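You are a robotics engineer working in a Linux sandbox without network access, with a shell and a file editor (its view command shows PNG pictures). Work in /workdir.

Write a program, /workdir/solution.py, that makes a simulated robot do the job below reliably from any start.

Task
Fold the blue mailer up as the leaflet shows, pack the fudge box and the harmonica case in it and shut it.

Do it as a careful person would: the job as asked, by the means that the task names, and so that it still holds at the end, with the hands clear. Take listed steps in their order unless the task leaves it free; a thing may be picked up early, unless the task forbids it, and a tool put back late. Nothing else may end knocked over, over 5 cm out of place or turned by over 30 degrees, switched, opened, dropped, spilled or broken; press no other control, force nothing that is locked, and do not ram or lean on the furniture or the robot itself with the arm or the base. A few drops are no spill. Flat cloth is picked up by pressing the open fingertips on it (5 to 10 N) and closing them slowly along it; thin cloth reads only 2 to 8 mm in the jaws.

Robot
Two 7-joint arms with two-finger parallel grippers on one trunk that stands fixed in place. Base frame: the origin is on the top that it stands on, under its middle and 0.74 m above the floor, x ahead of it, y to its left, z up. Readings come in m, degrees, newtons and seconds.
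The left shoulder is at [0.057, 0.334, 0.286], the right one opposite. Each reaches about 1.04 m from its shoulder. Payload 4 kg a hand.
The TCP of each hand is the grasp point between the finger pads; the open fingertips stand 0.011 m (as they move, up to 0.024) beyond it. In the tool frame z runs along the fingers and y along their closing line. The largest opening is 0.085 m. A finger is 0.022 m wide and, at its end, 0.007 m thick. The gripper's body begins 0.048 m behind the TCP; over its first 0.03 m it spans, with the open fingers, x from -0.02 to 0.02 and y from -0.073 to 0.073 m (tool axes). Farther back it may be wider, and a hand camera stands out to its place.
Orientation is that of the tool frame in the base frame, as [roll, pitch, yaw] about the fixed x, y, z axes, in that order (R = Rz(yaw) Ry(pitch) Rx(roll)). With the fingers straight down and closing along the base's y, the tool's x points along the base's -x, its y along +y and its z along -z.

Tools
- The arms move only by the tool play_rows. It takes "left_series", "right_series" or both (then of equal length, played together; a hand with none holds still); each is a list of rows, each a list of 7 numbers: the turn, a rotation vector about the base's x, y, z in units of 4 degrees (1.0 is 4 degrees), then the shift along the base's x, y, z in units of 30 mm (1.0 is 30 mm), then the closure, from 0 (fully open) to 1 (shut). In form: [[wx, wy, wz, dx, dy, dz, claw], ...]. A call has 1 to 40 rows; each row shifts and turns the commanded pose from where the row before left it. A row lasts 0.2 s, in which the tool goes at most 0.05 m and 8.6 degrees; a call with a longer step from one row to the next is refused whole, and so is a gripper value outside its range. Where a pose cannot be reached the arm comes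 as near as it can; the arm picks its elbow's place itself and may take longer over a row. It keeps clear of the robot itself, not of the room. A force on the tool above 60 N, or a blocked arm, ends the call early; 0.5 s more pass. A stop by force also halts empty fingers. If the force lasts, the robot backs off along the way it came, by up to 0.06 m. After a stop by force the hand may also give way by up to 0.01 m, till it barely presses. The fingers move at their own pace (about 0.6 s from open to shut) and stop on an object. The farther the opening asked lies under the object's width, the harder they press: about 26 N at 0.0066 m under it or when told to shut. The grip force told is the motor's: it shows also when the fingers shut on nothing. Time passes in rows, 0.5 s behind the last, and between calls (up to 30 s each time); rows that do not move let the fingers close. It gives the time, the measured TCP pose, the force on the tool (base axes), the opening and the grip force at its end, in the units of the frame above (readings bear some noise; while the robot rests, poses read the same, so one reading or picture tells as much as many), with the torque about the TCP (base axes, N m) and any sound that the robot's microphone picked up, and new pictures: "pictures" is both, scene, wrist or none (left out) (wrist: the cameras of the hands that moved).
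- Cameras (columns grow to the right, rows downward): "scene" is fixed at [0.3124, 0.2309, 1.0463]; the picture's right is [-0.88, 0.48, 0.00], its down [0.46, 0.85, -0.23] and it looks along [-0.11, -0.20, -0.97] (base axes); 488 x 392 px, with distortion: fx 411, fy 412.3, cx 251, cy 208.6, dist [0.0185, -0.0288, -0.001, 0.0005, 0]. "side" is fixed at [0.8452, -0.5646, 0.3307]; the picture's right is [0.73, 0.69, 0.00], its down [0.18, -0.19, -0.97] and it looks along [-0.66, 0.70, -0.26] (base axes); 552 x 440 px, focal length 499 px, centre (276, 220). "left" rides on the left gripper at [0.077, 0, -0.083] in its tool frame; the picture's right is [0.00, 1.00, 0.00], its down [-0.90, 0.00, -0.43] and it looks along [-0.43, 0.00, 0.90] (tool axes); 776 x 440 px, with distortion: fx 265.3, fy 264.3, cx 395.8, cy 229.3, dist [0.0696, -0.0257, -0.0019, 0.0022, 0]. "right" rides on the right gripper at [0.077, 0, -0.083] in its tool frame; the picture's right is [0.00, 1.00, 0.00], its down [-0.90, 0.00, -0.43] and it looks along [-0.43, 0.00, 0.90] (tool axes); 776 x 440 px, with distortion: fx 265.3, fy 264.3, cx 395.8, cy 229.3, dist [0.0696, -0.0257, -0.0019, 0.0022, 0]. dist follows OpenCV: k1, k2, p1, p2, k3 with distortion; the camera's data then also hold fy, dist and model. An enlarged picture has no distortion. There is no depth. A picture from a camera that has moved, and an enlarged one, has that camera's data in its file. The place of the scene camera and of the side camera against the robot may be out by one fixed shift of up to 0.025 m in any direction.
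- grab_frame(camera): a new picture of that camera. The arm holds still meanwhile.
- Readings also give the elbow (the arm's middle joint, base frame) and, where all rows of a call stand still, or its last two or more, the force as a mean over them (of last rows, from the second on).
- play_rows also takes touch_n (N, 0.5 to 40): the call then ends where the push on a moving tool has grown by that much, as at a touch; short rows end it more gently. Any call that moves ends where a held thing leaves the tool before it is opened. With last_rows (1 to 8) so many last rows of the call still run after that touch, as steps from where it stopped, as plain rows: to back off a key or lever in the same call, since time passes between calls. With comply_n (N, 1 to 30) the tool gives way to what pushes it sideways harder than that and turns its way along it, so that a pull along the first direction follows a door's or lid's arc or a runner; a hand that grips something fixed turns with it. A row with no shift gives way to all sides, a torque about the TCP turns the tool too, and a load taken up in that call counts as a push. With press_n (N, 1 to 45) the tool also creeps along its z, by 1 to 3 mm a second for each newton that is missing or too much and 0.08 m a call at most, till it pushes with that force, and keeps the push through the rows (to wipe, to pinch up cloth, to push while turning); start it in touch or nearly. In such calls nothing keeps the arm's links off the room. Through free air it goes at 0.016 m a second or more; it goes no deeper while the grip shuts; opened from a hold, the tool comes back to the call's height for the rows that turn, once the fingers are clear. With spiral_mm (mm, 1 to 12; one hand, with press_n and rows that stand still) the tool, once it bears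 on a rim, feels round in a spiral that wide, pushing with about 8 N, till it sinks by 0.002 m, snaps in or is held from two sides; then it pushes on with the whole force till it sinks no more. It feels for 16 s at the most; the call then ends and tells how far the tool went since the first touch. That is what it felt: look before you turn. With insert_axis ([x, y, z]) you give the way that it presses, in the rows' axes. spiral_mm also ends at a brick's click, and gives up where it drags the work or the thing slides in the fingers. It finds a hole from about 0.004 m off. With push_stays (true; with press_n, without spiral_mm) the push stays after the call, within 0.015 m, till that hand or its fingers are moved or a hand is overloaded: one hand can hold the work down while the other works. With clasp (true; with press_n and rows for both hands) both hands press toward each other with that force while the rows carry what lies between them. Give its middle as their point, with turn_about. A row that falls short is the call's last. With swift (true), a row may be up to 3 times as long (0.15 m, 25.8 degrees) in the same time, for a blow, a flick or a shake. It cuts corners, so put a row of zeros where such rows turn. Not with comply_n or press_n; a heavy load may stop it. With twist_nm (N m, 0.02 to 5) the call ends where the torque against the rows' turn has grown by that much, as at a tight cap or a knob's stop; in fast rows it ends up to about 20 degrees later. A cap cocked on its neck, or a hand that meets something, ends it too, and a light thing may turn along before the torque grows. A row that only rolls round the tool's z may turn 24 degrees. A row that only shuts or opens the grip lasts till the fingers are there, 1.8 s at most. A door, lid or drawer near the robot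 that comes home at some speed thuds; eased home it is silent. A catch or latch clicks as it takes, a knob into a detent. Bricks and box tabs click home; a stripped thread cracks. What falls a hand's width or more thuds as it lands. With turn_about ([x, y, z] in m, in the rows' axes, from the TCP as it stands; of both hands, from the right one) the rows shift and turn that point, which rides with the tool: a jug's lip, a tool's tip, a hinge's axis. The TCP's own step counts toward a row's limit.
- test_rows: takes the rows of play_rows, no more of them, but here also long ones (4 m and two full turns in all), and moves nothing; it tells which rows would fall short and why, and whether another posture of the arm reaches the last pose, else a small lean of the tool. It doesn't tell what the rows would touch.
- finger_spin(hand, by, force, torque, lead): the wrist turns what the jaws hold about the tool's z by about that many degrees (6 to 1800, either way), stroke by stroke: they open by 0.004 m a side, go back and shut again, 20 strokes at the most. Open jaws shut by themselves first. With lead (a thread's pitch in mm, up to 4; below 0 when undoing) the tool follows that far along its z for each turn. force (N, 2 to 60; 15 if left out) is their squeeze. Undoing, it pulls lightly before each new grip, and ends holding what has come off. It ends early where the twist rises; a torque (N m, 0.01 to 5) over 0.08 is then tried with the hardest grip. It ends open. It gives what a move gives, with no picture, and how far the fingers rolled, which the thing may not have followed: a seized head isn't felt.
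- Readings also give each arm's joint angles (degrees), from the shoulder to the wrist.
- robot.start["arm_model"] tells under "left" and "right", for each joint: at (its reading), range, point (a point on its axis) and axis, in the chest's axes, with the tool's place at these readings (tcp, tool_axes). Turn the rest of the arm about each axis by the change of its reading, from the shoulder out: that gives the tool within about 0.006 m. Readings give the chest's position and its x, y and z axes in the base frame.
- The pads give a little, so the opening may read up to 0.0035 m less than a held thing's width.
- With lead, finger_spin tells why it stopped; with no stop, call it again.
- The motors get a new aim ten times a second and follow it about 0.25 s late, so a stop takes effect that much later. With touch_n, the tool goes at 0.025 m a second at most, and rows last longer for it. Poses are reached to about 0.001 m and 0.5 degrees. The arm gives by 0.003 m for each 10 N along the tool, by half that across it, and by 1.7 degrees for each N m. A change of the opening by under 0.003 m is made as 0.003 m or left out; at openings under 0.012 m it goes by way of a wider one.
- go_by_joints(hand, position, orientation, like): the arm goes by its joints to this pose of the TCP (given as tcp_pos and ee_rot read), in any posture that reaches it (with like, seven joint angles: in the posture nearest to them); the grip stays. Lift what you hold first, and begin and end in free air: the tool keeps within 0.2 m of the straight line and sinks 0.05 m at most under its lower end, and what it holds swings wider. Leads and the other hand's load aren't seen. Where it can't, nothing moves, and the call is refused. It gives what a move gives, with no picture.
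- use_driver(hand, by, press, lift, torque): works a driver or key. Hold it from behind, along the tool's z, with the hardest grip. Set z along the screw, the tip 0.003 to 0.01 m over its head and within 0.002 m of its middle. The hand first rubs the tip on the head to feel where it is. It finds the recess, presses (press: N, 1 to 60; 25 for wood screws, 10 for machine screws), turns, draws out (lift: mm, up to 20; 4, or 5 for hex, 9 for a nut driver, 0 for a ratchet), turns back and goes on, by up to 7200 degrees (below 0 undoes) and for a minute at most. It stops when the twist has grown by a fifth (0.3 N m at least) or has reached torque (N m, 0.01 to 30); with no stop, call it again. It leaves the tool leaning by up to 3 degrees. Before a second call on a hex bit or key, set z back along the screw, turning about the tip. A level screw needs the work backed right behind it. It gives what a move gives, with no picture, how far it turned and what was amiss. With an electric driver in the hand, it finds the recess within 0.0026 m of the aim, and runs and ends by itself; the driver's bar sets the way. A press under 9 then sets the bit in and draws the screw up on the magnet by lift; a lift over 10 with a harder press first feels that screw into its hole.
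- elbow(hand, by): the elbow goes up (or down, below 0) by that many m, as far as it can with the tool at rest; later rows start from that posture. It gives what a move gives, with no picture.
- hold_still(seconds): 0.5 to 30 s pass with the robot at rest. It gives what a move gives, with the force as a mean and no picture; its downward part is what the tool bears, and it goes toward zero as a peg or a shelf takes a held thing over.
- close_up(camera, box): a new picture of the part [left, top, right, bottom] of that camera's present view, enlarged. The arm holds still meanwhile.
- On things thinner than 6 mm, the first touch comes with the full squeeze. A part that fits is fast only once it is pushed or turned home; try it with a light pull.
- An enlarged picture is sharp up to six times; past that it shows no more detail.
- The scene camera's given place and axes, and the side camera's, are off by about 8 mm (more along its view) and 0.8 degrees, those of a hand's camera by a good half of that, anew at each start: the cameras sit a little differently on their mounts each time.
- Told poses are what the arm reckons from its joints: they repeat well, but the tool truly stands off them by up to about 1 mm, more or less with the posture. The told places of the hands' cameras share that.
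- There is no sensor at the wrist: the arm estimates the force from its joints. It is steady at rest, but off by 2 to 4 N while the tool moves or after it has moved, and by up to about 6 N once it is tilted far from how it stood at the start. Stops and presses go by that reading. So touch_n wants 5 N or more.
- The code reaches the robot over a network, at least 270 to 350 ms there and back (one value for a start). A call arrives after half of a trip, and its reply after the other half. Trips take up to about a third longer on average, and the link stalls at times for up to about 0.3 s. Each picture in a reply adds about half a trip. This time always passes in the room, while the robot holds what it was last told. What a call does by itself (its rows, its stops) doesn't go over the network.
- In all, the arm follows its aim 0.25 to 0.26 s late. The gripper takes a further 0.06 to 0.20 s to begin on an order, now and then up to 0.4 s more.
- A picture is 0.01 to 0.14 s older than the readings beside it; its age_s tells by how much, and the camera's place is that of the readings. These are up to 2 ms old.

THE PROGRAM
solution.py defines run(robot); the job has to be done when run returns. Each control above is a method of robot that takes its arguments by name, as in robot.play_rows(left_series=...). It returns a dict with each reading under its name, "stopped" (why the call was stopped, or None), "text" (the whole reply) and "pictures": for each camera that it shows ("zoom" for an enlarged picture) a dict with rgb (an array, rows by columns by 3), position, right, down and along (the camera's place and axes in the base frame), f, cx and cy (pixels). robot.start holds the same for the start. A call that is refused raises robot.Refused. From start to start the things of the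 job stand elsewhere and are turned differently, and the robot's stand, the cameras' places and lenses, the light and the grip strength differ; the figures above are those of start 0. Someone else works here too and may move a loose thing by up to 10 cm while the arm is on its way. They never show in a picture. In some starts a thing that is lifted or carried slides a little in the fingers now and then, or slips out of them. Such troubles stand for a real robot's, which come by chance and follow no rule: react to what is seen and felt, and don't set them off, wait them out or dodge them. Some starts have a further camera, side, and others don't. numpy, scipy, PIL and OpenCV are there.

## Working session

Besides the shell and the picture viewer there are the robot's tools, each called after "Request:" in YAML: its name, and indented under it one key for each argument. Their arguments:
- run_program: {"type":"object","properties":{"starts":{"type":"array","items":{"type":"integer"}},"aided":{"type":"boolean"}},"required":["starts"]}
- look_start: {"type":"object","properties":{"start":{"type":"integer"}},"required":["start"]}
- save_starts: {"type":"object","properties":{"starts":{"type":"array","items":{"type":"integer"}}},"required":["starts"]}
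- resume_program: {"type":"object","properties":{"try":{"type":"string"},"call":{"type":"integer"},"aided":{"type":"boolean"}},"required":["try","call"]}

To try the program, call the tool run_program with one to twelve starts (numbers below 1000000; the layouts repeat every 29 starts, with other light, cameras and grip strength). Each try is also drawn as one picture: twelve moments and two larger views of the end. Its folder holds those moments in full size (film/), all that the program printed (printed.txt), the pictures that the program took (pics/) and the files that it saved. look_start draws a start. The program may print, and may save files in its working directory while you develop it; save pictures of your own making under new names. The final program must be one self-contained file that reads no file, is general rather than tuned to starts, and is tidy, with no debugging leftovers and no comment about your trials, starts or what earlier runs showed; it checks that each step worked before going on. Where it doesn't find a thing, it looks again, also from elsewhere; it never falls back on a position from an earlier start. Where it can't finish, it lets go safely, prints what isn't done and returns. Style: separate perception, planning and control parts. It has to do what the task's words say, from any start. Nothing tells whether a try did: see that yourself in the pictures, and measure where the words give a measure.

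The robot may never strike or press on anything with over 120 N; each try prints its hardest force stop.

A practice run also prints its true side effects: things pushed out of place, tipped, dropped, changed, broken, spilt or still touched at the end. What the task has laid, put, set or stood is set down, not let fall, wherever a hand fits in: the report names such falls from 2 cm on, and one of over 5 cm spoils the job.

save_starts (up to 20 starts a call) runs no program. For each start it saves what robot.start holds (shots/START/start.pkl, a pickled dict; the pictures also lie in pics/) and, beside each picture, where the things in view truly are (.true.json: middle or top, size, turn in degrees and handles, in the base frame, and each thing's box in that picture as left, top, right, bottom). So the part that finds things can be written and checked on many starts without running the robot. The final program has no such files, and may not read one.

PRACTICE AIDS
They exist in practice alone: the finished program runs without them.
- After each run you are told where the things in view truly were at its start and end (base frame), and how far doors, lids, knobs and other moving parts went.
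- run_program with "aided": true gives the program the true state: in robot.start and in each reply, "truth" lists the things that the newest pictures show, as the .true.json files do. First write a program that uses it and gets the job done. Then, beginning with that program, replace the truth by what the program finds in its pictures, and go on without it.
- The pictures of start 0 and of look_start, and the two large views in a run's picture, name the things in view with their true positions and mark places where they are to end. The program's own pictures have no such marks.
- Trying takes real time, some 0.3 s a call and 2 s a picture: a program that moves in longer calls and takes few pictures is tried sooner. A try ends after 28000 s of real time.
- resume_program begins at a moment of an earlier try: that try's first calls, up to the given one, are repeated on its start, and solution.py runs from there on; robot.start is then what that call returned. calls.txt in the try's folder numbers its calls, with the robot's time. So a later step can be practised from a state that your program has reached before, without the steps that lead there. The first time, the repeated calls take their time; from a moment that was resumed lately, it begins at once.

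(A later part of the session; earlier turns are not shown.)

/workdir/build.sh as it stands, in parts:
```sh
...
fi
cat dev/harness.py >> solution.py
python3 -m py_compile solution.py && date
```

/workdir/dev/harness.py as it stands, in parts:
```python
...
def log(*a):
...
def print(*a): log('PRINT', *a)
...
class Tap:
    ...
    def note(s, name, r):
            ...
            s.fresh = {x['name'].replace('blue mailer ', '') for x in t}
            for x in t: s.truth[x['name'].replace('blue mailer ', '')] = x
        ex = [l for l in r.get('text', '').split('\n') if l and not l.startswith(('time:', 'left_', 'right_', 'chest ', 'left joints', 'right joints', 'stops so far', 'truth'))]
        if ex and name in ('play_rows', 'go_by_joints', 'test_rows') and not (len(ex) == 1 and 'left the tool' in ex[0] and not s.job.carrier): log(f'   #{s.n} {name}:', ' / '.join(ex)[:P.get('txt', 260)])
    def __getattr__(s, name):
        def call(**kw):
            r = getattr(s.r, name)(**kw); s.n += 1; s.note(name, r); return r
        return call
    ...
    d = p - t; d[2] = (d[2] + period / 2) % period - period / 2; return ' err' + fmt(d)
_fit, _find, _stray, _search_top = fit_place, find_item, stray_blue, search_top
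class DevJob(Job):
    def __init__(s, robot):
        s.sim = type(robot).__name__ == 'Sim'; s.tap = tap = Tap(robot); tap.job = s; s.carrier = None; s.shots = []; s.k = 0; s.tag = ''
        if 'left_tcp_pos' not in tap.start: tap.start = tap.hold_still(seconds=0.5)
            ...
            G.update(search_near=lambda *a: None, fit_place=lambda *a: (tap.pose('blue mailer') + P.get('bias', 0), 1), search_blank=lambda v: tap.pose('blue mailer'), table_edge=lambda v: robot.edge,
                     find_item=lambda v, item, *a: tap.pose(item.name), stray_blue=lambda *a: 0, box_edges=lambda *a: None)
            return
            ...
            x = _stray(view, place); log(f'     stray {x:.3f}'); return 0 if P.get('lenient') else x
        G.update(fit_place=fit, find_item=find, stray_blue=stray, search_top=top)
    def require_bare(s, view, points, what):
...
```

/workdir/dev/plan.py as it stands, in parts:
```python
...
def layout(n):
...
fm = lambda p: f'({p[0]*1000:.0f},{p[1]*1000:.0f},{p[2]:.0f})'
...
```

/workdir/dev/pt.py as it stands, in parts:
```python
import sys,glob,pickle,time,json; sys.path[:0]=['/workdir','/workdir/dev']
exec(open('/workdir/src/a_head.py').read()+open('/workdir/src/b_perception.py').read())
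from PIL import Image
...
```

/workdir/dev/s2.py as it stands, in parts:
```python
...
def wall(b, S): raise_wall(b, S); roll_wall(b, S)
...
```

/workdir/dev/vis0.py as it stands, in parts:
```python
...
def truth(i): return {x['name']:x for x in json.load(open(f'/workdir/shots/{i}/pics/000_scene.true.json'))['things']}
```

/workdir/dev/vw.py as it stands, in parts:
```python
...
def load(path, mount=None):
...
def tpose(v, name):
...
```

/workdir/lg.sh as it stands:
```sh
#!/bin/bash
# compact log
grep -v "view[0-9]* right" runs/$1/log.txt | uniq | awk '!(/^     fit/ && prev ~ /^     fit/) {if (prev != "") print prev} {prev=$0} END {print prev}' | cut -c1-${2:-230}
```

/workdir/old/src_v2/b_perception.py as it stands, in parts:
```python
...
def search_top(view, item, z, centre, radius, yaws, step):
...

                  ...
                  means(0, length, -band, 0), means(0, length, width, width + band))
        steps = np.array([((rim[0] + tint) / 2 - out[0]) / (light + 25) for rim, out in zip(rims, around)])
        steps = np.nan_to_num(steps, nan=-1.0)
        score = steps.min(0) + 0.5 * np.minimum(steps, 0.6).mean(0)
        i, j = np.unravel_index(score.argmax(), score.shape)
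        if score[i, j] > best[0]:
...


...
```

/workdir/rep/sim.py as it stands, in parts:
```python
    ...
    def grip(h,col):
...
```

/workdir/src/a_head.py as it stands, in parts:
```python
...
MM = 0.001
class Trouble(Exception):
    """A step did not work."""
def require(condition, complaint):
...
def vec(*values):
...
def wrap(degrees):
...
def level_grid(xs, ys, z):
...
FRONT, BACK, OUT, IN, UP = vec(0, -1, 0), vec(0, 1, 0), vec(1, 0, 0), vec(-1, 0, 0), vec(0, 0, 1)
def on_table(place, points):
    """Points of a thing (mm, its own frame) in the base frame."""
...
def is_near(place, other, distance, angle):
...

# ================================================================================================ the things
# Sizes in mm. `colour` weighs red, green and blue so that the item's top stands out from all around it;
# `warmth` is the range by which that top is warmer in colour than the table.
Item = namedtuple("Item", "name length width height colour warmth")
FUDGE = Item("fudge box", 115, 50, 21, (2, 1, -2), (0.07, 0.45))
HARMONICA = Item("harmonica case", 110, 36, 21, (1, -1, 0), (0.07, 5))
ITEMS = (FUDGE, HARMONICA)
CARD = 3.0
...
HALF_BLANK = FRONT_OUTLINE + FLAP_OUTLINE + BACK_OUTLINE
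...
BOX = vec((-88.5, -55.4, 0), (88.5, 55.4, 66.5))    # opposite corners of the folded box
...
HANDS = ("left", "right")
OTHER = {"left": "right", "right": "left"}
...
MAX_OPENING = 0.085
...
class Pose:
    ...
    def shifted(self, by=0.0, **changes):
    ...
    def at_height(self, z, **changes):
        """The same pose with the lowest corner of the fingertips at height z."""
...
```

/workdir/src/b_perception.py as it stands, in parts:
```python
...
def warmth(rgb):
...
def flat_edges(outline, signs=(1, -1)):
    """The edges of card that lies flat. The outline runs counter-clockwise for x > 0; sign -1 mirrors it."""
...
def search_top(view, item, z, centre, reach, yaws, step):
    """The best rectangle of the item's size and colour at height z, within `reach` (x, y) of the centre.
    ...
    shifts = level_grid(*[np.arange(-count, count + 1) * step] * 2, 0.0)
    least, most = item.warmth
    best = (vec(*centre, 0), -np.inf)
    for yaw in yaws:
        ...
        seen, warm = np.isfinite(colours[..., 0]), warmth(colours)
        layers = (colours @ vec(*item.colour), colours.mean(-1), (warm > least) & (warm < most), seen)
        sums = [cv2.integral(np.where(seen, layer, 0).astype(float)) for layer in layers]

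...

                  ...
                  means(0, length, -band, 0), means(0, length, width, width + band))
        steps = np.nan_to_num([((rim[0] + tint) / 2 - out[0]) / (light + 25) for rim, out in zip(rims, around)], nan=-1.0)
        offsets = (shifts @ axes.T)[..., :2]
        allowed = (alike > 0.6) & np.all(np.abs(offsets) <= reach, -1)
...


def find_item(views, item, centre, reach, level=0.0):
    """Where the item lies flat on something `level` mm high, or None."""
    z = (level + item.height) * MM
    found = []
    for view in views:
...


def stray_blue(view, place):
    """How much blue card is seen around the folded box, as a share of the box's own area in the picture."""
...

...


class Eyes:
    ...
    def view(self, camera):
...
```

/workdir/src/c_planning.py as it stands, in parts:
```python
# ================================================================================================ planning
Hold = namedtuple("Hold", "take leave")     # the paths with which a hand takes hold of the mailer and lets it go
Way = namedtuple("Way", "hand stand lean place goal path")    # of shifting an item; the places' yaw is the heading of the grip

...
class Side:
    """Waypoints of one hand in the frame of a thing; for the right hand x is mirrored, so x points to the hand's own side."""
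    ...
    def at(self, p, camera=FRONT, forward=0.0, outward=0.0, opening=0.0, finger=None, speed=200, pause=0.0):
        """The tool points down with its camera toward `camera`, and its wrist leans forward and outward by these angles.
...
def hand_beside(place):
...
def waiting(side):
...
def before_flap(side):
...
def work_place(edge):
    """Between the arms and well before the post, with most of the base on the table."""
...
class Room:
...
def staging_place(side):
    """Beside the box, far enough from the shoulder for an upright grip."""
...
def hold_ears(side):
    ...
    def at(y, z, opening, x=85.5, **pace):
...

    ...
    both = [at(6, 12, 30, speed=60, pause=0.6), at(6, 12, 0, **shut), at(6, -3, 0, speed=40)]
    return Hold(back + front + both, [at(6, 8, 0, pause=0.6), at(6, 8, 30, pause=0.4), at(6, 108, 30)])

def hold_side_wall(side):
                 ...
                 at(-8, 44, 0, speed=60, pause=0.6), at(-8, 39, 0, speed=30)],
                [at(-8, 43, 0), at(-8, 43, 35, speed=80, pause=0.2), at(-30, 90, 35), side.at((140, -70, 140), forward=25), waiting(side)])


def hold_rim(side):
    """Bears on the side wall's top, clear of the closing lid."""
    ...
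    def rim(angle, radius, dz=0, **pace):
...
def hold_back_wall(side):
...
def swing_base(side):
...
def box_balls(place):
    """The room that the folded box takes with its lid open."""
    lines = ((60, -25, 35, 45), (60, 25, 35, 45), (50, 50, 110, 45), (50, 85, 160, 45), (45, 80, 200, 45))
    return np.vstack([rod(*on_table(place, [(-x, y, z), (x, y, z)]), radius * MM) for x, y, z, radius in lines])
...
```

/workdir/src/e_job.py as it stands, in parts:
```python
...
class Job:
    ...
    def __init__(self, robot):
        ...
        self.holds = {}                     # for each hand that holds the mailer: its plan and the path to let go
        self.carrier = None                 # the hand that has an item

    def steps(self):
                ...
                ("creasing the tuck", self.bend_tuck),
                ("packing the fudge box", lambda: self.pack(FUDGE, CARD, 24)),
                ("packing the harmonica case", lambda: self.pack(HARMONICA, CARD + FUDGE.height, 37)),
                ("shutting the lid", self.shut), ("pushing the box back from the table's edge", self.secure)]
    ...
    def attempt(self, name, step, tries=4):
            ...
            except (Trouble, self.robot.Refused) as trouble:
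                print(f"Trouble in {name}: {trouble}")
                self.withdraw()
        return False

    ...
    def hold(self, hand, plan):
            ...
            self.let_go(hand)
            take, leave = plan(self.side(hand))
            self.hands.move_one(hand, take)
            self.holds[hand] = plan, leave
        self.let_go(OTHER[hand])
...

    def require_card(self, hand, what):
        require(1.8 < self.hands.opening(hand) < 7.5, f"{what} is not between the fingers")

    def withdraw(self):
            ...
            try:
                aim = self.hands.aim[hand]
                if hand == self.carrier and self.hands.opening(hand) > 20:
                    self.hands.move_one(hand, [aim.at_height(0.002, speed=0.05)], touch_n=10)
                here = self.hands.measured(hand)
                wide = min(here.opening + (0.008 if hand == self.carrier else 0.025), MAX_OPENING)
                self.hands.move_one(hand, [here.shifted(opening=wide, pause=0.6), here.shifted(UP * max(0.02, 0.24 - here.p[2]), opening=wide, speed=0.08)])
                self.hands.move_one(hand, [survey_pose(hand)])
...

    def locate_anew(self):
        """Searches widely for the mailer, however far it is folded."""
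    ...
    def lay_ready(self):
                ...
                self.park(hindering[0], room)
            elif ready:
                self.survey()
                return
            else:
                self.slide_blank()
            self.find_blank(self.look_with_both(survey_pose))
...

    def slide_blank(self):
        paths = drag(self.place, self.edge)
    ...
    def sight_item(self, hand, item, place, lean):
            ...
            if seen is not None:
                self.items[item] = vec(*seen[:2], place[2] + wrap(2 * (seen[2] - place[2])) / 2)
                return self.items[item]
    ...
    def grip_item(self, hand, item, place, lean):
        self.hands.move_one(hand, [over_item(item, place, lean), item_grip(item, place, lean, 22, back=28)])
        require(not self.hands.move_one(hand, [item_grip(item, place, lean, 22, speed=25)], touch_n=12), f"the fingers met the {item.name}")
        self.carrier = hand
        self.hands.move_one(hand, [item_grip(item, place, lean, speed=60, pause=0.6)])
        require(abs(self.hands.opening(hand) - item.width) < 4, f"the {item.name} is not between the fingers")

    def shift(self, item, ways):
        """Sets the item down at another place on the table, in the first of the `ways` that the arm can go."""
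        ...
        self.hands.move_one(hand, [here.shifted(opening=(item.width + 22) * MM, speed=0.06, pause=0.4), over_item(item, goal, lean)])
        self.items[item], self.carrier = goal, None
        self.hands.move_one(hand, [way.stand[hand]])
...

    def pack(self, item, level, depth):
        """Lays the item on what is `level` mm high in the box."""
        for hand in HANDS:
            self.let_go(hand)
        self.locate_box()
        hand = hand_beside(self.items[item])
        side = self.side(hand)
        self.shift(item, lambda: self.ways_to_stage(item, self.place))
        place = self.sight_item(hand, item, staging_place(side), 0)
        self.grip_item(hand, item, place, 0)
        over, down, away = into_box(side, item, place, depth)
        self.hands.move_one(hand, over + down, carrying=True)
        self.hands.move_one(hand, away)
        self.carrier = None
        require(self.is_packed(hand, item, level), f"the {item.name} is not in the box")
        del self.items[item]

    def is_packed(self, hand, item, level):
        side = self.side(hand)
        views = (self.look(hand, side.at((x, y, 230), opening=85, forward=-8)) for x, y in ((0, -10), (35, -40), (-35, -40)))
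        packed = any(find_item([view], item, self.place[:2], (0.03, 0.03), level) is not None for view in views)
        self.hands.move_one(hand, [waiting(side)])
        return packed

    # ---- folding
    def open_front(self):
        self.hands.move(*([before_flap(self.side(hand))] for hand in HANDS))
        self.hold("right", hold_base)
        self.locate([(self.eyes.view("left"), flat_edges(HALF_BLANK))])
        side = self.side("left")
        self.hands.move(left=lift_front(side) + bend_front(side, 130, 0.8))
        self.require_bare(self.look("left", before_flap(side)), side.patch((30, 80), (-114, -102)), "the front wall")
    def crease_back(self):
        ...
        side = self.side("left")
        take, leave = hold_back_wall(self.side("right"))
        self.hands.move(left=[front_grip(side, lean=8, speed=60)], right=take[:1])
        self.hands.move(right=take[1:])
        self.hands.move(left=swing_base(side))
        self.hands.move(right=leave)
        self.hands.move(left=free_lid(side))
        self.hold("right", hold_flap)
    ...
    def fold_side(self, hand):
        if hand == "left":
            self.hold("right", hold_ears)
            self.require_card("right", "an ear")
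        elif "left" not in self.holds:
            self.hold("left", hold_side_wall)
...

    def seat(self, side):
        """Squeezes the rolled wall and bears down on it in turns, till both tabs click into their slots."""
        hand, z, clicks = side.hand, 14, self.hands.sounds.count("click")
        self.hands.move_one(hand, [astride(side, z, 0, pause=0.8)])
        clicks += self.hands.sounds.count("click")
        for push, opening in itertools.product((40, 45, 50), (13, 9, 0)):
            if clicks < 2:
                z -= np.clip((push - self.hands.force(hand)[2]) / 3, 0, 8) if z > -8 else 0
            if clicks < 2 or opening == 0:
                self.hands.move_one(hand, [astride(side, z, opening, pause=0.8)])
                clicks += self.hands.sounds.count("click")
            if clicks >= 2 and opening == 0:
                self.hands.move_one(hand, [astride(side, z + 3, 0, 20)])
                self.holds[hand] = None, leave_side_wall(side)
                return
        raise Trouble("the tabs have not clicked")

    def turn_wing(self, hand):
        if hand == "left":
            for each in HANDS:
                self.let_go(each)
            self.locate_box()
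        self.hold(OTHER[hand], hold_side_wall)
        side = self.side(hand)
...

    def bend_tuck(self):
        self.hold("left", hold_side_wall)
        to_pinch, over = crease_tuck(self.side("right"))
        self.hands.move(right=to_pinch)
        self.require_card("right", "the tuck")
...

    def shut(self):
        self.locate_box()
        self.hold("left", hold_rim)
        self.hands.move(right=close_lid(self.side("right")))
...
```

View /workdir/v/a.png

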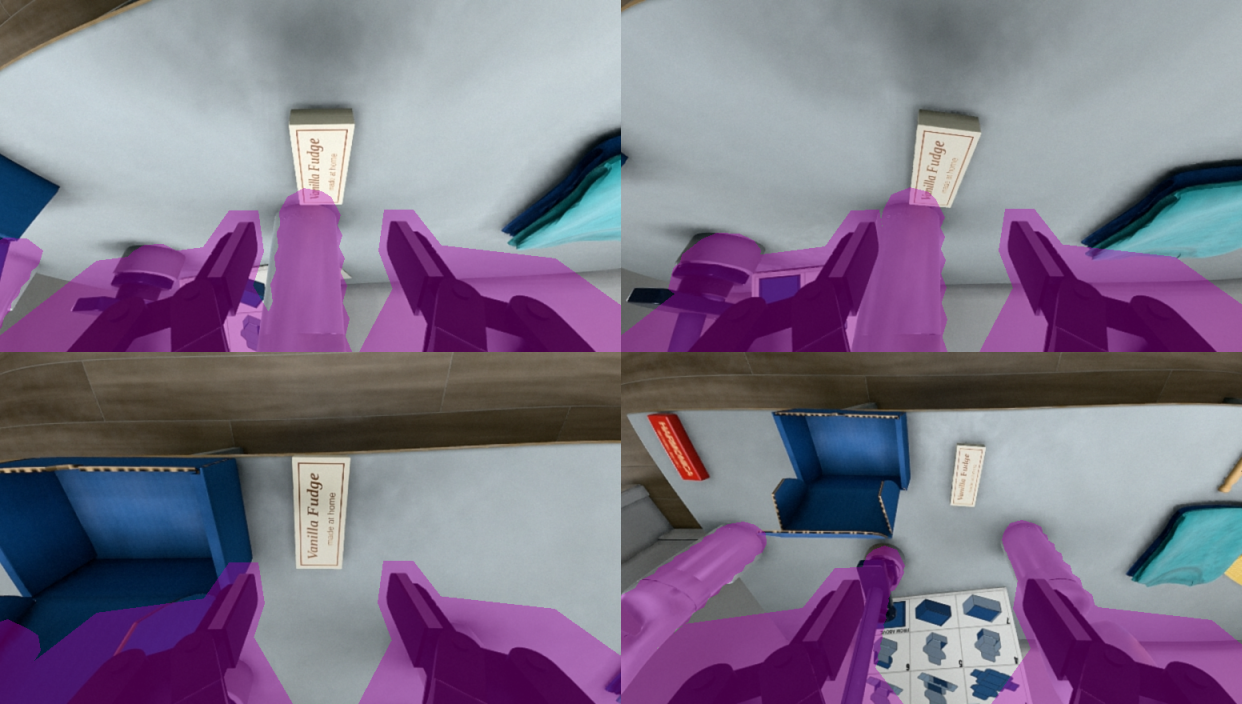

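```bash
cd /workdir && ./lg.sh 052_start33 150 | sed -n '/^== 9/,$p' | grep -v "view\|test_rows"; cat /tmp/it.py; cat dev/plan.py
```

```text
== 9 turning in the left lid wing #136 t=492
  #137 t=495 L l[0,-2,-1]w30.4 r[-2,-3,34]w10.0 M=270,11,3/89/1 
  #138 t=498 R l[-1,-2,-1]w30.4 r[-1,0,1]w30.4 M=266,9,2/90/0 
     fit (265.7,8.9,89.9) share 0.92 err(-0.3,-0.1,-0.1)
  #142 t=506 R l[1,-1,-1]w85.2 r[-2,-1,11]w9.6 M=266,9,2/90/0 
  #144 t=521 L l[-1,-1,-1]w0.0 r[-1,0,11]w9.6 M=264,10,2/91/0 RLW=100
     bare the wing: blue 0.00 seen 1.00
== 10 turning in the right lid wing #147 t=527
  #148 t=532 L l[0,2,9]w9.6 r[-1,0,10]w9.6 M=265,10,2/90/0 
  #149 t=536 R l[-1,1,11]w9.6 r[-1,0,0]w85.2 M=265,9,2/90/0 
  #151 t=551 R l[-1,-1,10]w9.6 r[-1,0,1]w0.0 M=263,8,2/89/0 LLW=100
     bare the wing: blue 0.00 seen 1.00
== 11 creasing the tuck #154 t=557
== 12 packing the fudge box #157 t=577
  #158 t=581 L l[0,-2,0]w85.2 r[0,0,1]w40.0 M=264,8,2/90/0 RWT=88 TF=58
     fit (263.7,7.4,90.2) share 0.77 err(-0.3,-0.6,0.2)
  #164 t=590 R l[-1,-1,1]w85.2 r[0,0,0]w72.0 M=264,8,2/90/0 lid=-17
     fudge (265.0,-320.0,4.0) err(0.0,1.0,0.0) v39:0.40(265.0,-320.0,4.0)
  #166 t=592 R l[-1,-1,1]w85.2 r[-1,1,1]w72.0 M=264,8,2/90/0 
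  #167 t=594 R l[-1,-1,1]w85.2 r[0,0,0]w72.0 M=264,8,2/90/0 
  #168 t=597 R l[-1,-1,1]w85.2 r[0,1,0]w50.0 M=264,8,2/90/0 
  #169 t=601 R l[-1,-1,1]w85.2 r[1,-1,-1]w50.0 M=264,8,2/90/0 
  #170 t=602 R l[-1,-1,1]w85.2 r[0,0,1]w50.0 M=264,8,2/90/0 
  #171 t=605 R l[-1,-1,1]w85.2 r[0,0,0]w72.4 M=264,8,2/90/0 
  #173 t=608 R l[-1,-1,1]w85.2 r[0,0,0]w72.4 M=264,8,2/90/0 
     fudge (262.2,-163.6,0.0) err(0.2,0.4,0.0) v40:0.49(262.2,-163.6,0.0)
  #175 t=610 R l[-1,-1,1]w85.2 r[-1,-1,0]w72.4 M=264,8,2/90/0 
  #176 t=612 R l[-1,-1,1]w85.2 r[0,1,0]w72.0 M=264,8,2/90/0 
  #177 t=614 R l[-1,-1,1]w85.2 r[0,0,0]w50.0 M=264,8,2/90/0 
  #178 t=621 R l[-1,-1,1]w85.2 r[0,0,0]w50.0 M=260,6,2/88/0 
  #179 t=627 R l[-1,-1,1]w85.2 r[0,0,0]w84.8 M=257,6,2/88/0 
     fudge (260.7,7.4,91.0) err(0.7,-0.6,0.0) v41:0.90(260.7,7.4,91.0)
== 13 packing the harmonica case #182 t=632
     fit (256.9,5.5,88.3) share 0.80 err(-0.1,-0.5,0.3)
  #188 t=644 L l[-1,-1,0]w57.6 r[-1,0,0]w84.8 M=257,6,2/88/0 
     harmo (206.0,457.4,43.0) err(2.0,2.4,0.0) v44:0.37(206.0,457.4,43.0)
  #190 t=646 L l[0,-1,0]w57.6 r[-1,0,0]w84.8 M=257,6,2/88/0 
  #191 t=649 L l[-1,-1,0]w57.6 r[-1,0,0]w84.8 M=257,6,2/88/0 
  #192 t=651 L l[0,-1,-2]w36.0 r[-1,0,0]w84.8 M=257,6,2/88/0 
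  #193 t=657 L l[0,-1,-1]w36.0 r[-1,0,0]w84.8 M=257,6,2/88/0 
  #194 t=658 L l[-1,-1,-2]w36.0 r[-1,0,0]w84.8 M=257,6,2/88/0 
  #195 t=662 L l[-1,-1,0]w58.4 r[-1,0,0]w84.8 M=257,6,2/88/0 
  #197 t=665 L l[-2,1,0]w58.4 r[-1,0,0]w84.8 M=257,6,2/88/0 
     harmo (258.0,174.5,-2.0) err(0.0,-0.5,0.0) v45:0.56(258.0,174.5,-2.0)
  #199 t=667 L l[0,-1,0]w58.4 r[-1,0,0]w84.8 M=257,6,2/88/0 
  #200 t=669 L l[-1,-1,1]w58.4 r[-1,0,0]w84.8 M=257,6,2/88/0 
  #201 t=671 L l[0,-1,-1]w36.0 r[-1,0,0]w84.8 M=257,6,2/88/0 
  #202 t=677 L l[0,-2,-1]w36.0 r[-1,0,0]w84.8 M=257,6,2/88/0 
  #203 t=683 L l[-1,-2,-1]w85.2 r[-1,0,0]w84.8 M=257,6,2/88/0 
     harmo (256.9,3.5,89.0) err(-0.1,-1.5,0.0) v46:0.24(256.9,3.5,89.0)
== 14 shutting the lid #206 t=687
     fit (257.0,5.7,88.3) share 0.80 err(0.0,-0.3,0.3)
  #210 t=697 L l[-2,0,18]w0.0 r[0,0,1]w84.8 M=257,6,2/88/0 
  #213 t=721 R l[-1,1,15]w0.0 r[-1,0,1]w85.2 M=258,5,2/88/0 lid=91 TF=88
  #214 t=724 L l[-1,-1,0]w85.2 r[-1,0,1]w85.2 M=258,5,2/88/0 
     fit (259.7,4.9,88.6) share 0.64 err(1.7,-0.1,0.6)
     stray 0.000
== 15 pushing the box back from the table's edge #218 t=729
== end #218 t=729 M=258,5,2/88/0 LBE=90 LFE=90 LIW=88 LLW=100 LOW=90 LWT=91 RBE=90 RFE=90 RIW=91 RLW=100 ROW=90 RWT=88 {'fudge box': [0.26, 0.007, 0.0
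exec(open('/workdir/dev/vw.py').read().split("if __name__")[0])
import time
for folder in sys.argv[1:]:
  V=[load(f'/workdir/runs/{folder}/view{k:03d}.pkl') for k in (1,2,3,4)]
  V[0].d['truth']=V[3].d['truth']
  for item in ITEMS:
    T=tpose(V[3],item.name); out=[]; t=time.time()
    for v in V:
        r,_=search_top(v,item,.021,(.16,0),(.21,.56),range(0,180,6),.003); p,c=search_top(v,item,.021,r[:2],(.008,.008),r[2]+np.arange(-6,6.1),.001)
        e=p-T; e[2]=(e[2]+90)%180-90; out.append(f'{c:.2f}({e[0]*1000:.0f},{e[1]*1000:.0f},{e[2]:.0f})')
    print(folder,item.name[:5],*out,'%.1fs'%(time.time()-t))
exec(open('/workdir/dev/vw.py').read().split("if __name__")[0])
import json, time
def layout(n):
    T = {}
    for f in glob.glob(f'/workdir/shots/{n}/pics/000_*.true.json'): T.update({x['name']: x for x in json.load(open(f))['things']})
    g = lambda k: vec(*T[k]['centre'][:2], T[k]['yaw'])
    return g('blue mailer'), {FUDGE: g('fudge box'), HARMONICA: g('harmonica case')}, 0.235 if n == 21 else 0.32 if n in (4, 6, 11, 13, 15, 16) else 0.37
fm = lambda p: f'({p[0]*1000:.0f},{p[1]*1000:.0f},{p[2]:.0f})'
if __name__ == '__main__':
  for n in range(29):
    place, items, edge = layout(n); room = Room(place, edge); out = []; t = time.time()
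    for item in ITEMS:
        hand = hand_beside(items[item]); side = Side(work_place(edge), hand)
        w = next(ways_to_shift({hand: {h: waiting(Side(side.place, h)) for h in HANDS}}, item, items[item], staging_place(side), edge, np.vstack([STAND, box_balls(side.place)])), None)
        gap = room.gap(item, items[item]); s = f'{item.name[:1]}{fm(items[item])} gap {gap*1000:.0f} handy {w and w.lean}'
        if w is None or w.lean > 30 or gap < .008:
            goal = next((p for p in parking_places(hand, edge) if room.gap(item, p) > 0.015), None)
            ws = [next(ways_to_shift({h: {h: survey_pose(h, 0), OTHER[h]: aside(OTHER[h])}}, item, items[item], goal, edge, STAND), None) for h in (hand, OTHER[hand])]
            s += f' PARK {fm(goal)} ' + ' '.join(f'{w.hand[0]}{w.lean}/{w.place[2]:.0f}>{w.goal[2]:.0f}' if w else 'FAIL' for w in ws)
        out.append(s)
    print(n, ' | '.join(out), '%.1fs' % (time.time() - t))
```

```bash
cd /workdir && python3 - <<'E'
__name__='x'
exec(open('/workdir/dev/plan.py').read())
for n in range(29):
    p,it,e=layout(n); print(n,e,fm(p),*[i.name[0]+fm(q) for i,q in it.items()])
E
```

```text
0 0.37 (236,10,57) f(219,-310,-24) h(257,391,-53)
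1 0.37 (200,124,95) f(138,-212,-21) h(255,435,45)
2 0.37 (226,34,107) f(174,-298,-90) h(246,406,-93)
3 0.37 (205,-25,116) f(170,-403,-115) h(196,250,-13)
4 0.32 (162,117,116) f(123,-216,-155) h(204,455,-137)
5 0.37 (211,-19,114) f(257,-307,29) h(288,268,4)
6 0.32 (166,154,88) f(69,-172,-34) h(257,479,123)
7 0.37 (237,97,119) f(227,-320,112) h(208,441,-16)
8 0.37 (260,55,119) f(211,-350,-89) h(283,412,75)
9 0.37 (223,97,97) f(72,-207,-32) h(255,404,96)
10 0.37 (257,104,83) f(96,-209,55) h(180,355,180)
11 0.32 (164,186,82) f(12,-136,157) h(202,479,-42)
12 0.37 (217,-21,88) f(185,-355,39) h(286,326,147)
13 0.32 (177,138,81) f(66,-151,-65) h(210,475,119)
14 0.37 (260,-41,75) f(268,-342,-63) h(229,325,113)
15 0.32 (167,-111,81) f(181,-385,-15) h(8,172,94)
16 0.32 (155,77,102) f(198,-301,-93) h(219,339,-155)
17 0.37 (214,-32,101) f(225,-379,-129) h(254,284,-138)
18 0.37 (207,123,93) f(40,-151,-2) h(220,429,171)
19 0.37 (242,64,95) f(4,-212,74) h(236,364,4)
20 0.37 (240,-23,116) f(219,-389,14) h(191,364,167)
21 0.235 (109,151,88) f(102,-195,158) h(4,445,-157)
22 0.37 (262,-90,105) f(247,-449,115) h(114,152,-84)
23 0.37 (239,71,63) f(180,-206,165) h(285,414,97)
24 0.37 (218,-27,125) f(258,-375,-7) h(317,238,-92)
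25 0.37 (210,-49,82) f(206,-410,-134) h(80,219,40)
26 0.37 (213,-65,96) f(195,-400,70) h(257,363,-174)
27 0.37 (239,13,128) f(271,-320,84) h(277,397,91)
28 0.37 (238,68,70) f(256,-297,102) h(165,432,134)
```

```bash
cd /workdir && ./lg.sh 052_start50 220 | head -32; python3 dev/vw.py 052_start50 3,4,5,6 0.8 2
```

```text
== 0 laying the blank ready #0 t=0
  #4 view1 left M=109,151,2/88/0 
  #7 view3 left M=109,151,2/88/0 
  #10 view5 left M=109,151,2/88/0 
     fit (110.5,149.9,88.1) share 0.83 err(1.5,-1.1,0.1)
     fudge (101.5,-195.5,157.0) err(-0.5,-0.5,-1.0) v3:0.25(102.7,-192.7,158.0) v4:0.32(101.8,-194.6,157.0) v5:-0.71 v6:0.37(101.5,-195.5,157.0)
     harmo (41.4,448.3,174.0) err(37.4,3.3,-29.0) v3:0.15(41.4,448.3,174.0) v4:0.06 v5:-0.74 v6:0.06
     edge 0.22559819744943882 mounts {'left': [2.7, 3.8, -0.4, 4.0, 1.1, -1.7], 'right': [5.1, -0.6, 5.2, 3.5, -10.2, 4.3]} q [[37, -3, -5, 121, 0, 62, 49], [39, -3, -3, 121, 0, 62, 48]]
   #14 test_rows: every row is in reach
  #15 t=55 L l[1,3,1]w73.1 r[-1,0,1]w85.1 M=109,151,2/88/0 
  #16 view7 left M=109,151,2/88/0 
     fudge (105.5,-196.2,157.0) err(3.5,-1.2,-1.0) v7:0.38(105.5,-196.2,157.0)
  #17 t=58 L l[1,2,2]w73.1 r[-1,0,1]w85.1 M=109,151,2/88/0 
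  #18 t=60 L l[2,2,2]w73.1 r[-1,0,1]w85.1 M=109,151,2/88/0 
  #19 t=62 L l[2,2,-1]w50.4 r[-1,0,1]w85.1 M=109,151,2/88/0 
   #20 play_rows: stopped in row 5 (left hand): the held thing left the tool; the commanded pose is now the measured one
  #20 t=64 L l[2,1,3]w43.7 r[-1,0,1]w85.1 M=109,151,2/88/0 
PRINT Trouble in laying the blank ready: stopped in row 5 (left hand): the held thing left the tool
   #21 play_rows: stopped in row 2 (left hand): the force on the tool changed by as much as was asked; the commanded pose now lies on the row's line, as far along as the tool got
  #21 t=66 L l[0,3,4]w43.7 r[-1,0,1]w85.1 M=109,151,2/88/0 
  #22 t=70 L l[2,3,1]w51.4 r[-1,0,1]w85.1 M=109,151,2/88/0 
  #27 view8 left M=109,151,2/88/0 
     fit (111.0,150.2,88.1) share 0.39 err(2.0,-0.8,0.1)
  #32 view10 left M=109,151,2/88/0 
  #35 view12 left M=109,151,2/88/0 
  #38 view14 left M=109,151,2/88/0 
     fit (110.3,150.3,88.1) share 0.89 err(1.3,-0.7,0.1)
     fudge (118.1,-209.4,157.0) err(-0.9,-0.4,-1.0) v12:0.26(119.3,-206.8,157.0) v13:0.33(117.2,-209.1,157.0) v14:-0.70 v15:0.40(118.1,-209.4,157.0)
     harmo (25.1,448.5,170.0) err(21.1,3.5,-33.0) v12:0.16(25.1,448.5,170.0) v13:0.06 v14:-0.74 v15:0.02
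     edge 0.22537526233321528 mounts {'left': [2.5, 2.0, -0.3, 7.0, 0.7, -2.6], 'right': [5.7, -2.1, 6.0, 5.7, -9.0, 5.2]} q [[36, -3, -5, 120, 0, 62, 49], [34, -3, -7, 121, 0, 62, 49]]
   #42 test_rows: every row is in reach
  #43 t=133 L l[0,0,1]w72.1 r[-2,0,2]w85.1 M=109,151,2/88/0 
```

View /workdir/v/a.png

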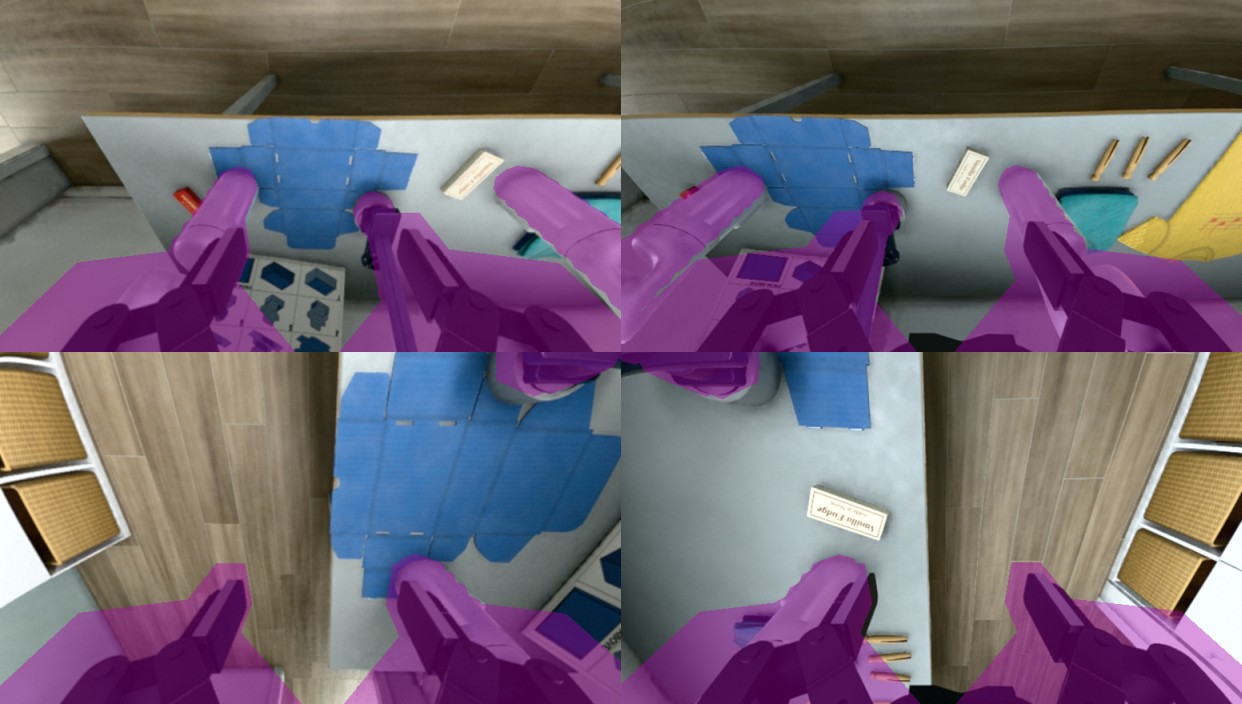

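```bash
cd /workdir && cp -r src old/src_052 && python3 - <<'E'
import re
def sub(path, old, new):
    s=open(path).read(); assert s.count(old)==1,(path,old,s.count(old)); open(path,'w').write(s.replace(old,new))
J='src/e_job.py'; C='src/c_planning.py'; B='src/b_perception.py'
s=open(J).read()
a=s.index('    def seat(self, side):'); b=s.index('    def turn_wing(')
s=s[:a]+'''    def seat(self, side):
        """Squeezes the rolled wall, bears down on it and lets it spring open under that load, till both tabs click into their slots."""
        hand, clicks = side.hand, self.hands.sounds.count("click")
        for push in (34, 34, 38, 42, 46, 46):
            self.hands.move_one(hand, [astride(side, 14, 14, 30), astride(side, 14, 0, pause=0.8)])
            clicks += self.hands.sounds.count("click")
            z = 14 - np.clip((push - self.hands.force(hand)[2]) / 2.3, 4, 15)
            self.hands.move_one(hand, [astride(side, z, 0, 25, pause=0.4), astride(side, z - 1, 13, pause=0.8)])
            clicks += self.hands.sounds.count("click")
            if clicks >= 2:
                self.hands.move_one(hand, [astride(side, z + 2, 13), astride(side, z + 2, 0, pause=0.8)])
                self.holds[hand] = None, leave_side_wall(side)
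                return
        raise Trouble("the tabs have not clicked")

'''+s[b:]
open(J,'w').write(s)

# checked holds
sub(C,'Hold = namedtuple("Hold", "take leave")     # the paths with which a hand takes hold of the mailer and lets it go',
 '# The paths with which a hand takes hold of the mailer and lets it go, and the thickness that it pinches.\nHold = namedtuple("Hold", "take leave thickness", defaults=[None])')
sub(C,'Way = namedtuple("Way", "hand stand lean place goal path")    # of shifting an item; the places\' yaw is the heading of the grip',
 '# A way of shifting an item. The yaw of its two places is the heading of the grip.\nWay = namedtuple("Way", "hand stand lean place goal path")')
sub(C,'at(6, 8, 30, pause=0.4), at(6, 108, 30)])','at(6, 8, 30, pause=0.4), at(6, 108, 30)], CARD)')
sub(C,'side.at((140, -70, 140), forward=25), waiting(side)])','side.at((140, -70, 140), forward=25), waiting(side)],\n                3 * CARD)')
sub(J,'''            take, leave = plan(self.side(hand))
            self.hands.move_one(hand, take)
''','''            take, leave, thickness = plan(self.side(hand))
            self.hands.move_one(hand, take)
            if thickness:
                self.require_pinch(hand, "the wall", thickness)
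''')
sub(J,'''    def require_card(self, hand, what):
        require(1.8 < self.hands.opening(hand) < 7.5, f"{what} is not between the fingers")
''','''    def is_pinching(self, hand, thickness):
        return -1.2 - thickness / 15 < self.hands.opening(hand) - thickness < 4.5

    def require_pinch(self, hand, what, thickness=CARD):
        require(self.is_pinching(hand, thickness), f"{what} is not between the fingers")
''')
sub(J,'''            self.hold("right", hold_ears)
            self.require_card("right", "an ear")
''','''            self.hold("right", hold_ears)
''')
s=open(J).read().replace('require_card(','require_pinch('); open(J,'w').write(s)
sub(J,'take, leave = hold_back_wall(','take, leave, _ = hold_back_wall(')
sub(J,'''        self.hands.move(left=swing_base(side))
''','''        self.hands.move(left=swing_base(side))
        self.require_pinch("left", "the front wall")
''')
# carrying
sub(J,'self.carrier = None                 # the hand that has an item','self.carried = {}                   # the item that a hand has taken')
sub(J,'''                aim = self.hands.aim[hand]
                if hand == self.carrier and self.hands.opening(hand) > 20:
                    self.hands.move_one(hand, [aim.at_height(0.002, speed=0.05)], touch_n=10)
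                here = self.hands.measured(hand)
                wide = min(here.opening + (0.008 if hand == self.carrier else 0.025), MAX_OPENING)
''','''                item = self.carried.pop(hand, None)
                if item and self.is_pinching(hand, item.width):
                    self.hands.move_one(hand, [self.hands.aim[hand].at_height(0.002, speed=0.05)], touch_n=10)
                here = self.hands.measured(hand)
                wide = min(item.width * MM + 0.008 if item else here.opening + 0.025, MAX_OPENING)
''')
sub(J,'''{trouble}")
        self.carrier = None
''','''{trouble}")
''')
sub(J,'''        self.hands.move_one(hand, [over_item(item, place, lean), item_grip(item, place, lean, 22, back=28)])
''','''        del self.items[item]
        self.hands.move_one(hand, [over_item(item, place, lean), item_grip(item, place, lean, 22, back=28)])
''')
sub(J,'''        self.carrier = hand
        self.hands.move_one(hand, [item_grip(item, place, lean, speed=60, pause=0.6)])
        require(abs(self.hands.opening(hand) - item.width) < 4, f"the {item.name} is not between the fingers")
''','''        self.hands.move_one(hand, [item_grip(item, place, lean, speed=60, pause=0.6)])
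        self.require_pinch(hand, f"the {item.name}", item.width)
        self.carried[hand] = item
''')
sub(J,'self.items[item], self.carrier = goal, None','self.items[self.carried.pop(hand)] = goal')
s=open(J).read()
a=s.index('    def pack(self'); b=s.index('    # ---- folding')
s=s[:a]+'''    def pack(self, item, level, depth):
        """Lays the item on what is `level` mm high in the box."""
        self.ready_box()
        if item not in self.items:
            if self.is_packed("right", item):
                return
            self.find_items([item])
        hand = hand_beside(self.items[item])
        side = self.side(hand)
        if not is_near(aligned(self.items[item], staging_place(side)), staging_place(side), 0.015, 15):
            self.shift(item, lambda: self.ways_to_stage(item, self.place))
        place = self.sight_item(hand, item, staging_place(side), 0)
        require(is_near(place, staging_place(side), 0.025, 25), f"the {item.name} has been moved")
        self.grip_item(hand, item, place, 0)
        over, down, away = into_box(side, item, place, depth)
        self.hands.move_one(hand, over + down, carrying=True)
        self.hands.move_one(hand, away)
        del self.carried[hand]
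        require(self.is_packed(hand, item), f"the {item.name} is not in the box")

    def is_packed(self, hand, item):
        """Looks into the box from several places, as the item may glare."""
        side = self.side(hand)
        views = (self.look(hand, side.at((x, y, 230), opening=85, forward=-8)) for x, y in ((0, -10), (35, -40), (-35, -40)))
        packed = any(share_inside(view, item, self.place) > 0.5 for view in views)
        self.hands.move_one(hand, [waiting(side)])
        return packed

'''+s[b:]
open(J,'w').write(s)
sub(J,'self.items[item] = vec(*seen[:2], place[2] + wrap(2 * (seen[2] - place[2])) / 2)','self.items[item] = aligned(seen, place)')
sub(J,'''    def pack(self, item, level, depth):
        """Lays the item on what is `level` mm high in the box."""''','''    def pack(self, item, depth):
        """Lays the item in the box, with the fingertips `depth` mm over the table."""''')
sub(J,'self.pack(FUDGE, CARD, 24)','self.pack(FUDGE, 24)')
sub(J,'self.pack(HARMONICA, CARD + FUDGE.height, 37)','self.pack(HARMONICA, 37)')
sub('src/a_head.py','''

# ================================================================================================ the things''','''

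def aligned(place, other):
    """The place of a thing that looks the same after half a turn, with the yaw that is nearest to the other's."""
    return vec(*place[:2], other[2] + wrap(2 * (place[2] - other[2])) / 2)


# ================================================================================================ the things''')
# the box back to its place
sub(J,'''    def locate_anew(self):''','''    def ready_box(self):
        """Lets go of the folded box and finds it. If it has left the work place, slides it back by a side wall."""
        for hand in HANDS:
            self.let_go(hand)
        self.locate_box()
        goal = work_place(self.edge)
        if not is_near(self.place, goal, 0.025, 8):
            hand = hand_beside(self.place)
            self.hold(hand, hold_side_wall)
            self.hands.move_one(hand, slide_box(hand, self.place, goal))
            self.place = goal
            self.holds[hand] = None, hold_side_wall(self.side(hand)).leave
            self.let_go(hand)
            self.locate_box()

    def locate_anew(self):''')
sub(J,'''            for each in HANDS:
                self.let_go(each)
            self.locate_box()
        self.hold(OTHER[hand], hold_side_wall)''','''            self.ready_box()
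        self.hold(OTHER[hand], hold_side_wall)''')
sub(J,'''        if hand == "left":
            self.ready_box()''','''        if hand == "left" or not self.holds:
            self.ready_box()''')
sub(J,'''    def bend_tuck(self):
''','''    def bend_tuck(self):
        if not self.holds:
            self.ready_box()
''')
sub(J,'''    def shut(self):
        self.locate_box()
''','''    def shut(self):
        self.ready_box()
''')
sub(C,'''def hold_rim(side):''','''def slide_box(hand, place, goal):
    """Takes the box along by the side wall that this hand pinches."""
    stops = np.linspace(place, place + vec(*(goal - place)[:2], wrap(goal[2] - place[2])), 4)
    return [hold_side_wall(Side(stop, hand)).take[-1].shifted(0.004 * UP, speed=0.05, pause=0.2) for stop in stops]


def hold_rim(side):''')
sub(C,'lines = ((60, -25, 35, 45), (60, 25, 35, 45), (50, 50, 110, 45), (50, 85, 160, 45), (45, 80, 200, 45))',
      'lines = [(68, y, 48, 23) for y in (-35, -12, 12, 35)] + [(50, 50, 110, 45), (50, 85, 160, 45), (45, 80, 200, 45)]')
# first hold belongs to making ready
sub(J,'''            elif ready:
                self.survey()
                return
''','''            elif ready:
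                self.survey()
                self.hold_blank()
                return
''')
sub(J,'''    def slide_blank(self):''','''    def hold_blank(self):
        self.hands.move(*([before_flap(self.side(hand))] for hand in HANDS))
        self.hold("right", hold_base)
        self.locate([(self.eyes.view("left"), flat_edges(HALF_BLANK))])

    def slide_blank(self):''')
sub(J,'''        self.hands.move(*([before_flap(self.side(hand))] for hand in HANDS))
        self.hold("right", hold_base)
        self.locate([(self.eyes.view("left"), flat_edges(HALF_BLANK))])
        side = self.side("left")
''','''        if not self.holds:
            self.hold_blank()
        side = self.side("left")
''')
# perception
sub(B,'''        steps = np.nan_to_num([((rim[0] + tint) / 2 - out[0]) / (light + 25) for rim, out in zip(rims, around)], nan=-1.0)
''','''        steps = np.array([((rim[0] + tint) / 2 - out[0]) / (light + 25) for rim, out in zip(rims, around)])
        steps[:2] = np.where(np.isnan(steps[:2]), 0.85 * np.minimum(steps[1::-1], steps[2:].min(0)), steps[:2])    # one end may be hidden
        steps = np.nan_to_num(steps, nan=-1.0)
''')
sub(B,'''def find_item(views, item, centre, reach, level=0.0):
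    """Where the item lies flat on something `level` mm high, or None."""
    z = (level + item.height) * MM
''','''def find_item(views, item, centre, reach):
    """Where the item lies flat on the table, or None."""
    z = item.height * MM
''')
sub(B,'''def stray_blue(''','''def share_inside(view, item, place):
    """How much of the item's top is seen through the opening of the box."""
    step = 2
    colours = view.colours(on_table(place, level_grid(np.arange(-76, 77, step), np.arange(-50, 51, step), BOX[1, 2])))
    least, most = item.hue
    return np.sum((warmth(colours) > least) & (warmth(colours) < most)) * step ** 2 / (0.75 * item.length * item.width)


def stray_blue(''')
sub('src/a_head.py','''# `warmth` is the range by which that top is warmer in colour than the table.
Item = namedtuple("Item", "name length width height colour warmth")
FUDGE = Item("fudge box", 115, 50, 21, (2, 1, -2), (0.07, 0.45))
HARMONICA = Item("harmonica case", 110, 36, 21, (1, -1, 0), (0.07, 5))''','''# `hue` is the range by which that top is warmer in colour than the table, where it does not glare.
Item = namedtuple("Item", "name length width height colour hue")
FUDGE = Item("fudge box", 115, 50, 21, (2, 1, -2), (0.0, 0.45))
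HARMONICA = Item("harmonica case", 110, 36, 21, (1, -1, 0), (0.5, 5))''')
sub(B,'''    least, most = item.warmth
    best''','''    best''')
sub(B,'(warm > least) & (warm < most), seen)','(warm > 0.07) & (warm < item.hue[1]), seen)')
H='dev/harness.py'
s=open(H).read()
s=s.replace("not s.job.carrier","not getattr(s.job, 'carried', None)").replace("s.carrier = None; ","")
s=s.replace("            for x in t: s.truth[x['name'].replace('blue mailer ', '')] = x\n","""            for x in t:
                o = s.truth.get(x['name'].replace('blue mailer ', ''))
                if o and x['name'] in ('blue mailer', 'fudge box', 'harmonica case') and not getattr(s.job, 'carried', None) and np.linalg.norm(np.subtract(x['centre'], o['centre'])) > 0.012:
                    log(f"   #{s.n} MOVED {x['name']} {o['centre']}/{o['yaw']:.0f} -> {x['centre']}/{x['yaw']:.0f}/{x.get('tilt')}")
                s.truth[x['name'].replace('blue mailer ', '')] = x
""")
s=s.replace("_fit, _find, _stray, _search_top = fit_place, find_item, stray_blue, search_top","_fit, _find, _stray, _search_top, _inside = fit_place, find_item, stray_blue, search_top, share_inside")
s=s.replace("        G.update(fit_place=fit,","""        def inside(view, item, place):
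            x = _inside(view, item, place); log(f'     inside {item.name[:5]} {x:.2f}'); return x
        G.update(share_inside=inside, fit_place=fit,""")
s=s.replace("stray_blue=lambda *a: 0,","stray_blue=lambda *a: 0, share_inside=lambda *a: 1,")
open(H,'w').write(s)
E
./build.sh && cat > /tmp/it2.py <<'E'
exec(open('/workdir/dev/vw.py').read().split("if __name__")[0])
import re,os
# all saved item sightings: error with the new finder; and in-box shares
for folder in sorted(glob.glob('/workdir/runs/05[012]_*')):
    L=open(folder+'/log.txt').read().split('\n'); out=[]
    for l in L:
        m=re.match(r'     (fudge|harmo) (\S+).* v(\d+):',l)
        if not m or l.count(' v')>1: continue
        item=FUDGE if m.group(1)=='fudge' else HARMONICA; v=load(f'{folder}/view{int(m.group(3)):03d}.pkl'); T=tpose(v,item.name)
        M=tpose(v,'blue mailer')
        if np.hypot(*(T-M)[:2])<0.03: out.append(f'IN:{item.name[0]} f{share_inside(v,FUDGE,M):.2f} h{share_inside(v,HARMONICA,M):.2f}'); continue
        r,_=search_top(v,item,.021,T[:2],(.11,.11),range(0,180,6),.003); p,c=search_top(v,item,.021,r[:2],(.008,.008),r[2]+np.arange(-6,6.1),.001)
        e=p-T; e[2]=(e[2]+90)%180-90; out.append(f'{item.name[0]}{c:.2f}({e[0]*1000:.0f},{e[1]*1000:.0f},{e[2]:.0f})')
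    print(os.path.basename(folder),*out)
E
python3 /tmp/it2.py; sed -i 's/for k in (1,2,3,4)/for k in (3,4,5,6)/' /tmp/it.py; python3 /tmp/it.py 052_start{29,33,38,44,50,53}
```

```text
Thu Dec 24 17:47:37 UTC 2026
050_start2 f0.27(0,1,-1)
050_start3 h0.63(-3,1,-1) f0.37(-2,-4,0)
051_start12 f0.47(2,1,0) f0.35(1,0,-1) f0.58(0,0,0) IN:f f1.00 h0.00 h0.53(3,-3,1) h0.57(2,0,-1) IN:h f0.95 h0.34
051_start6 f0.56(-2,-1,0)
052_start29 f0.48(0,0,-1) f0.52(0,0,0) IN:f f1.02 h0.00 h0.35(3,-2,0) h0.60(2,0,0) IN:h f0.65 h0.52
052_start33 f0.53(-0,-1,1) f0.40(-0,1,0) f0.49(0,0,0) IN:f f1.01 h0.00 h0.38(3,3,1) h0.55(1,-1,0) IN:h f0.81 h0.35
052_start38 f0.54(-0,1,0)
052_start44 h0.29(-0,1,0) f0.44(0,0,0) f0.42(0,0,0) f0.41(1,-0,-1)
052_start50 f0.38(3,-1,0) f0.35(2,-1,-1)
052_start53 h0.38(0,1,0)
052_start29 fudge 0.28(11,-0,-1) 0.40(1,1,0) 0.02(34,838,30) 0.41(5,8,-1) 6.8s
052_start29 harmo 0.37(13,4,2) 0.34(2,-23,3) 0.32(4,-10,1) 0.02(-33,-692,13) 7.0s
052_start33 fudge 0.35(0,6,1) 0.42(-2,1,0) 0.08(239,316,-23) 0.41(7,0,0) 7.1s
052_start33 harmo 0.32(3,-2,0) 0.22(5,-28,-1) 0.31(7,-8,0) 0.07(14,-919,-54) 6.8s
052_start38 fudge 0.25(3,4,1) 0.34(4,1,0) 0.02(178,761,34) 0.39(7,2,0) 6.9s
052_start38 harmo 0.34(2,-1,-2) 0.48(3,-33,0) 0.31(2,-5,1) 0.07(14,-915,80) 7.0s
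052_start44 fudge 0.24(-1,5,1) 0.33(1,-4,1) 0.04(184,401,58) 0.28(2,-5,1) 7.3s
052_start44 harmo 0.29(5,0,-3) 0.29(-5,1,0) 0.39(4,2,0) 0.02(175,-560,89) 6.6s
052_start50 fudge 0.24(-6,-3,-1) 0.34(-2,-9,0) 0.03(172,476,24) 0.40(11,-2,0) 6.5s
052_start50 harmo 0.21(7,2,-20) 0.06(120,-932,-35) 0.04(237,-420,67) 0.07(133,-974,-24) 6.2s
052_start53 fudge 0.07(-13,5,20) 0.14(0,-2,1) 0.03(105,818,-85) 0.20(4,-4,1) 7.6s
052_start53 harmo 0.30(-1,-0,1) 0.28(-3,-4,-2) 0.44(-2,0,2) 0.02(-53,-599,85) 7.5s
```

```bash
cd /workdir && sed -i 's/np.arange(-76, 77, step), np.arange(-50, 51, step)/np.arange(-72, 73, step), np.arange(-46, 47, step)/' src/b_perception.py && sed -i 's/(2, 1, -2), (0.0, 0.45))/(2, 1, -2), (-0.15, 0.45))/; s/(1, -1, 0), (0.5, 5))/(1, -1, 0), (0.45, 5))/' src/a_head.py && sed -i 's/share_inside(view, item, self.place) > 0.5/share_inside(view, item, self.place) > 0.15/' src/e_job.py && ./build.sh "dict(tries=3,live=1,moves=1)"
```

```text
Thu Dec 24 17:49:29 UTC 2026
```

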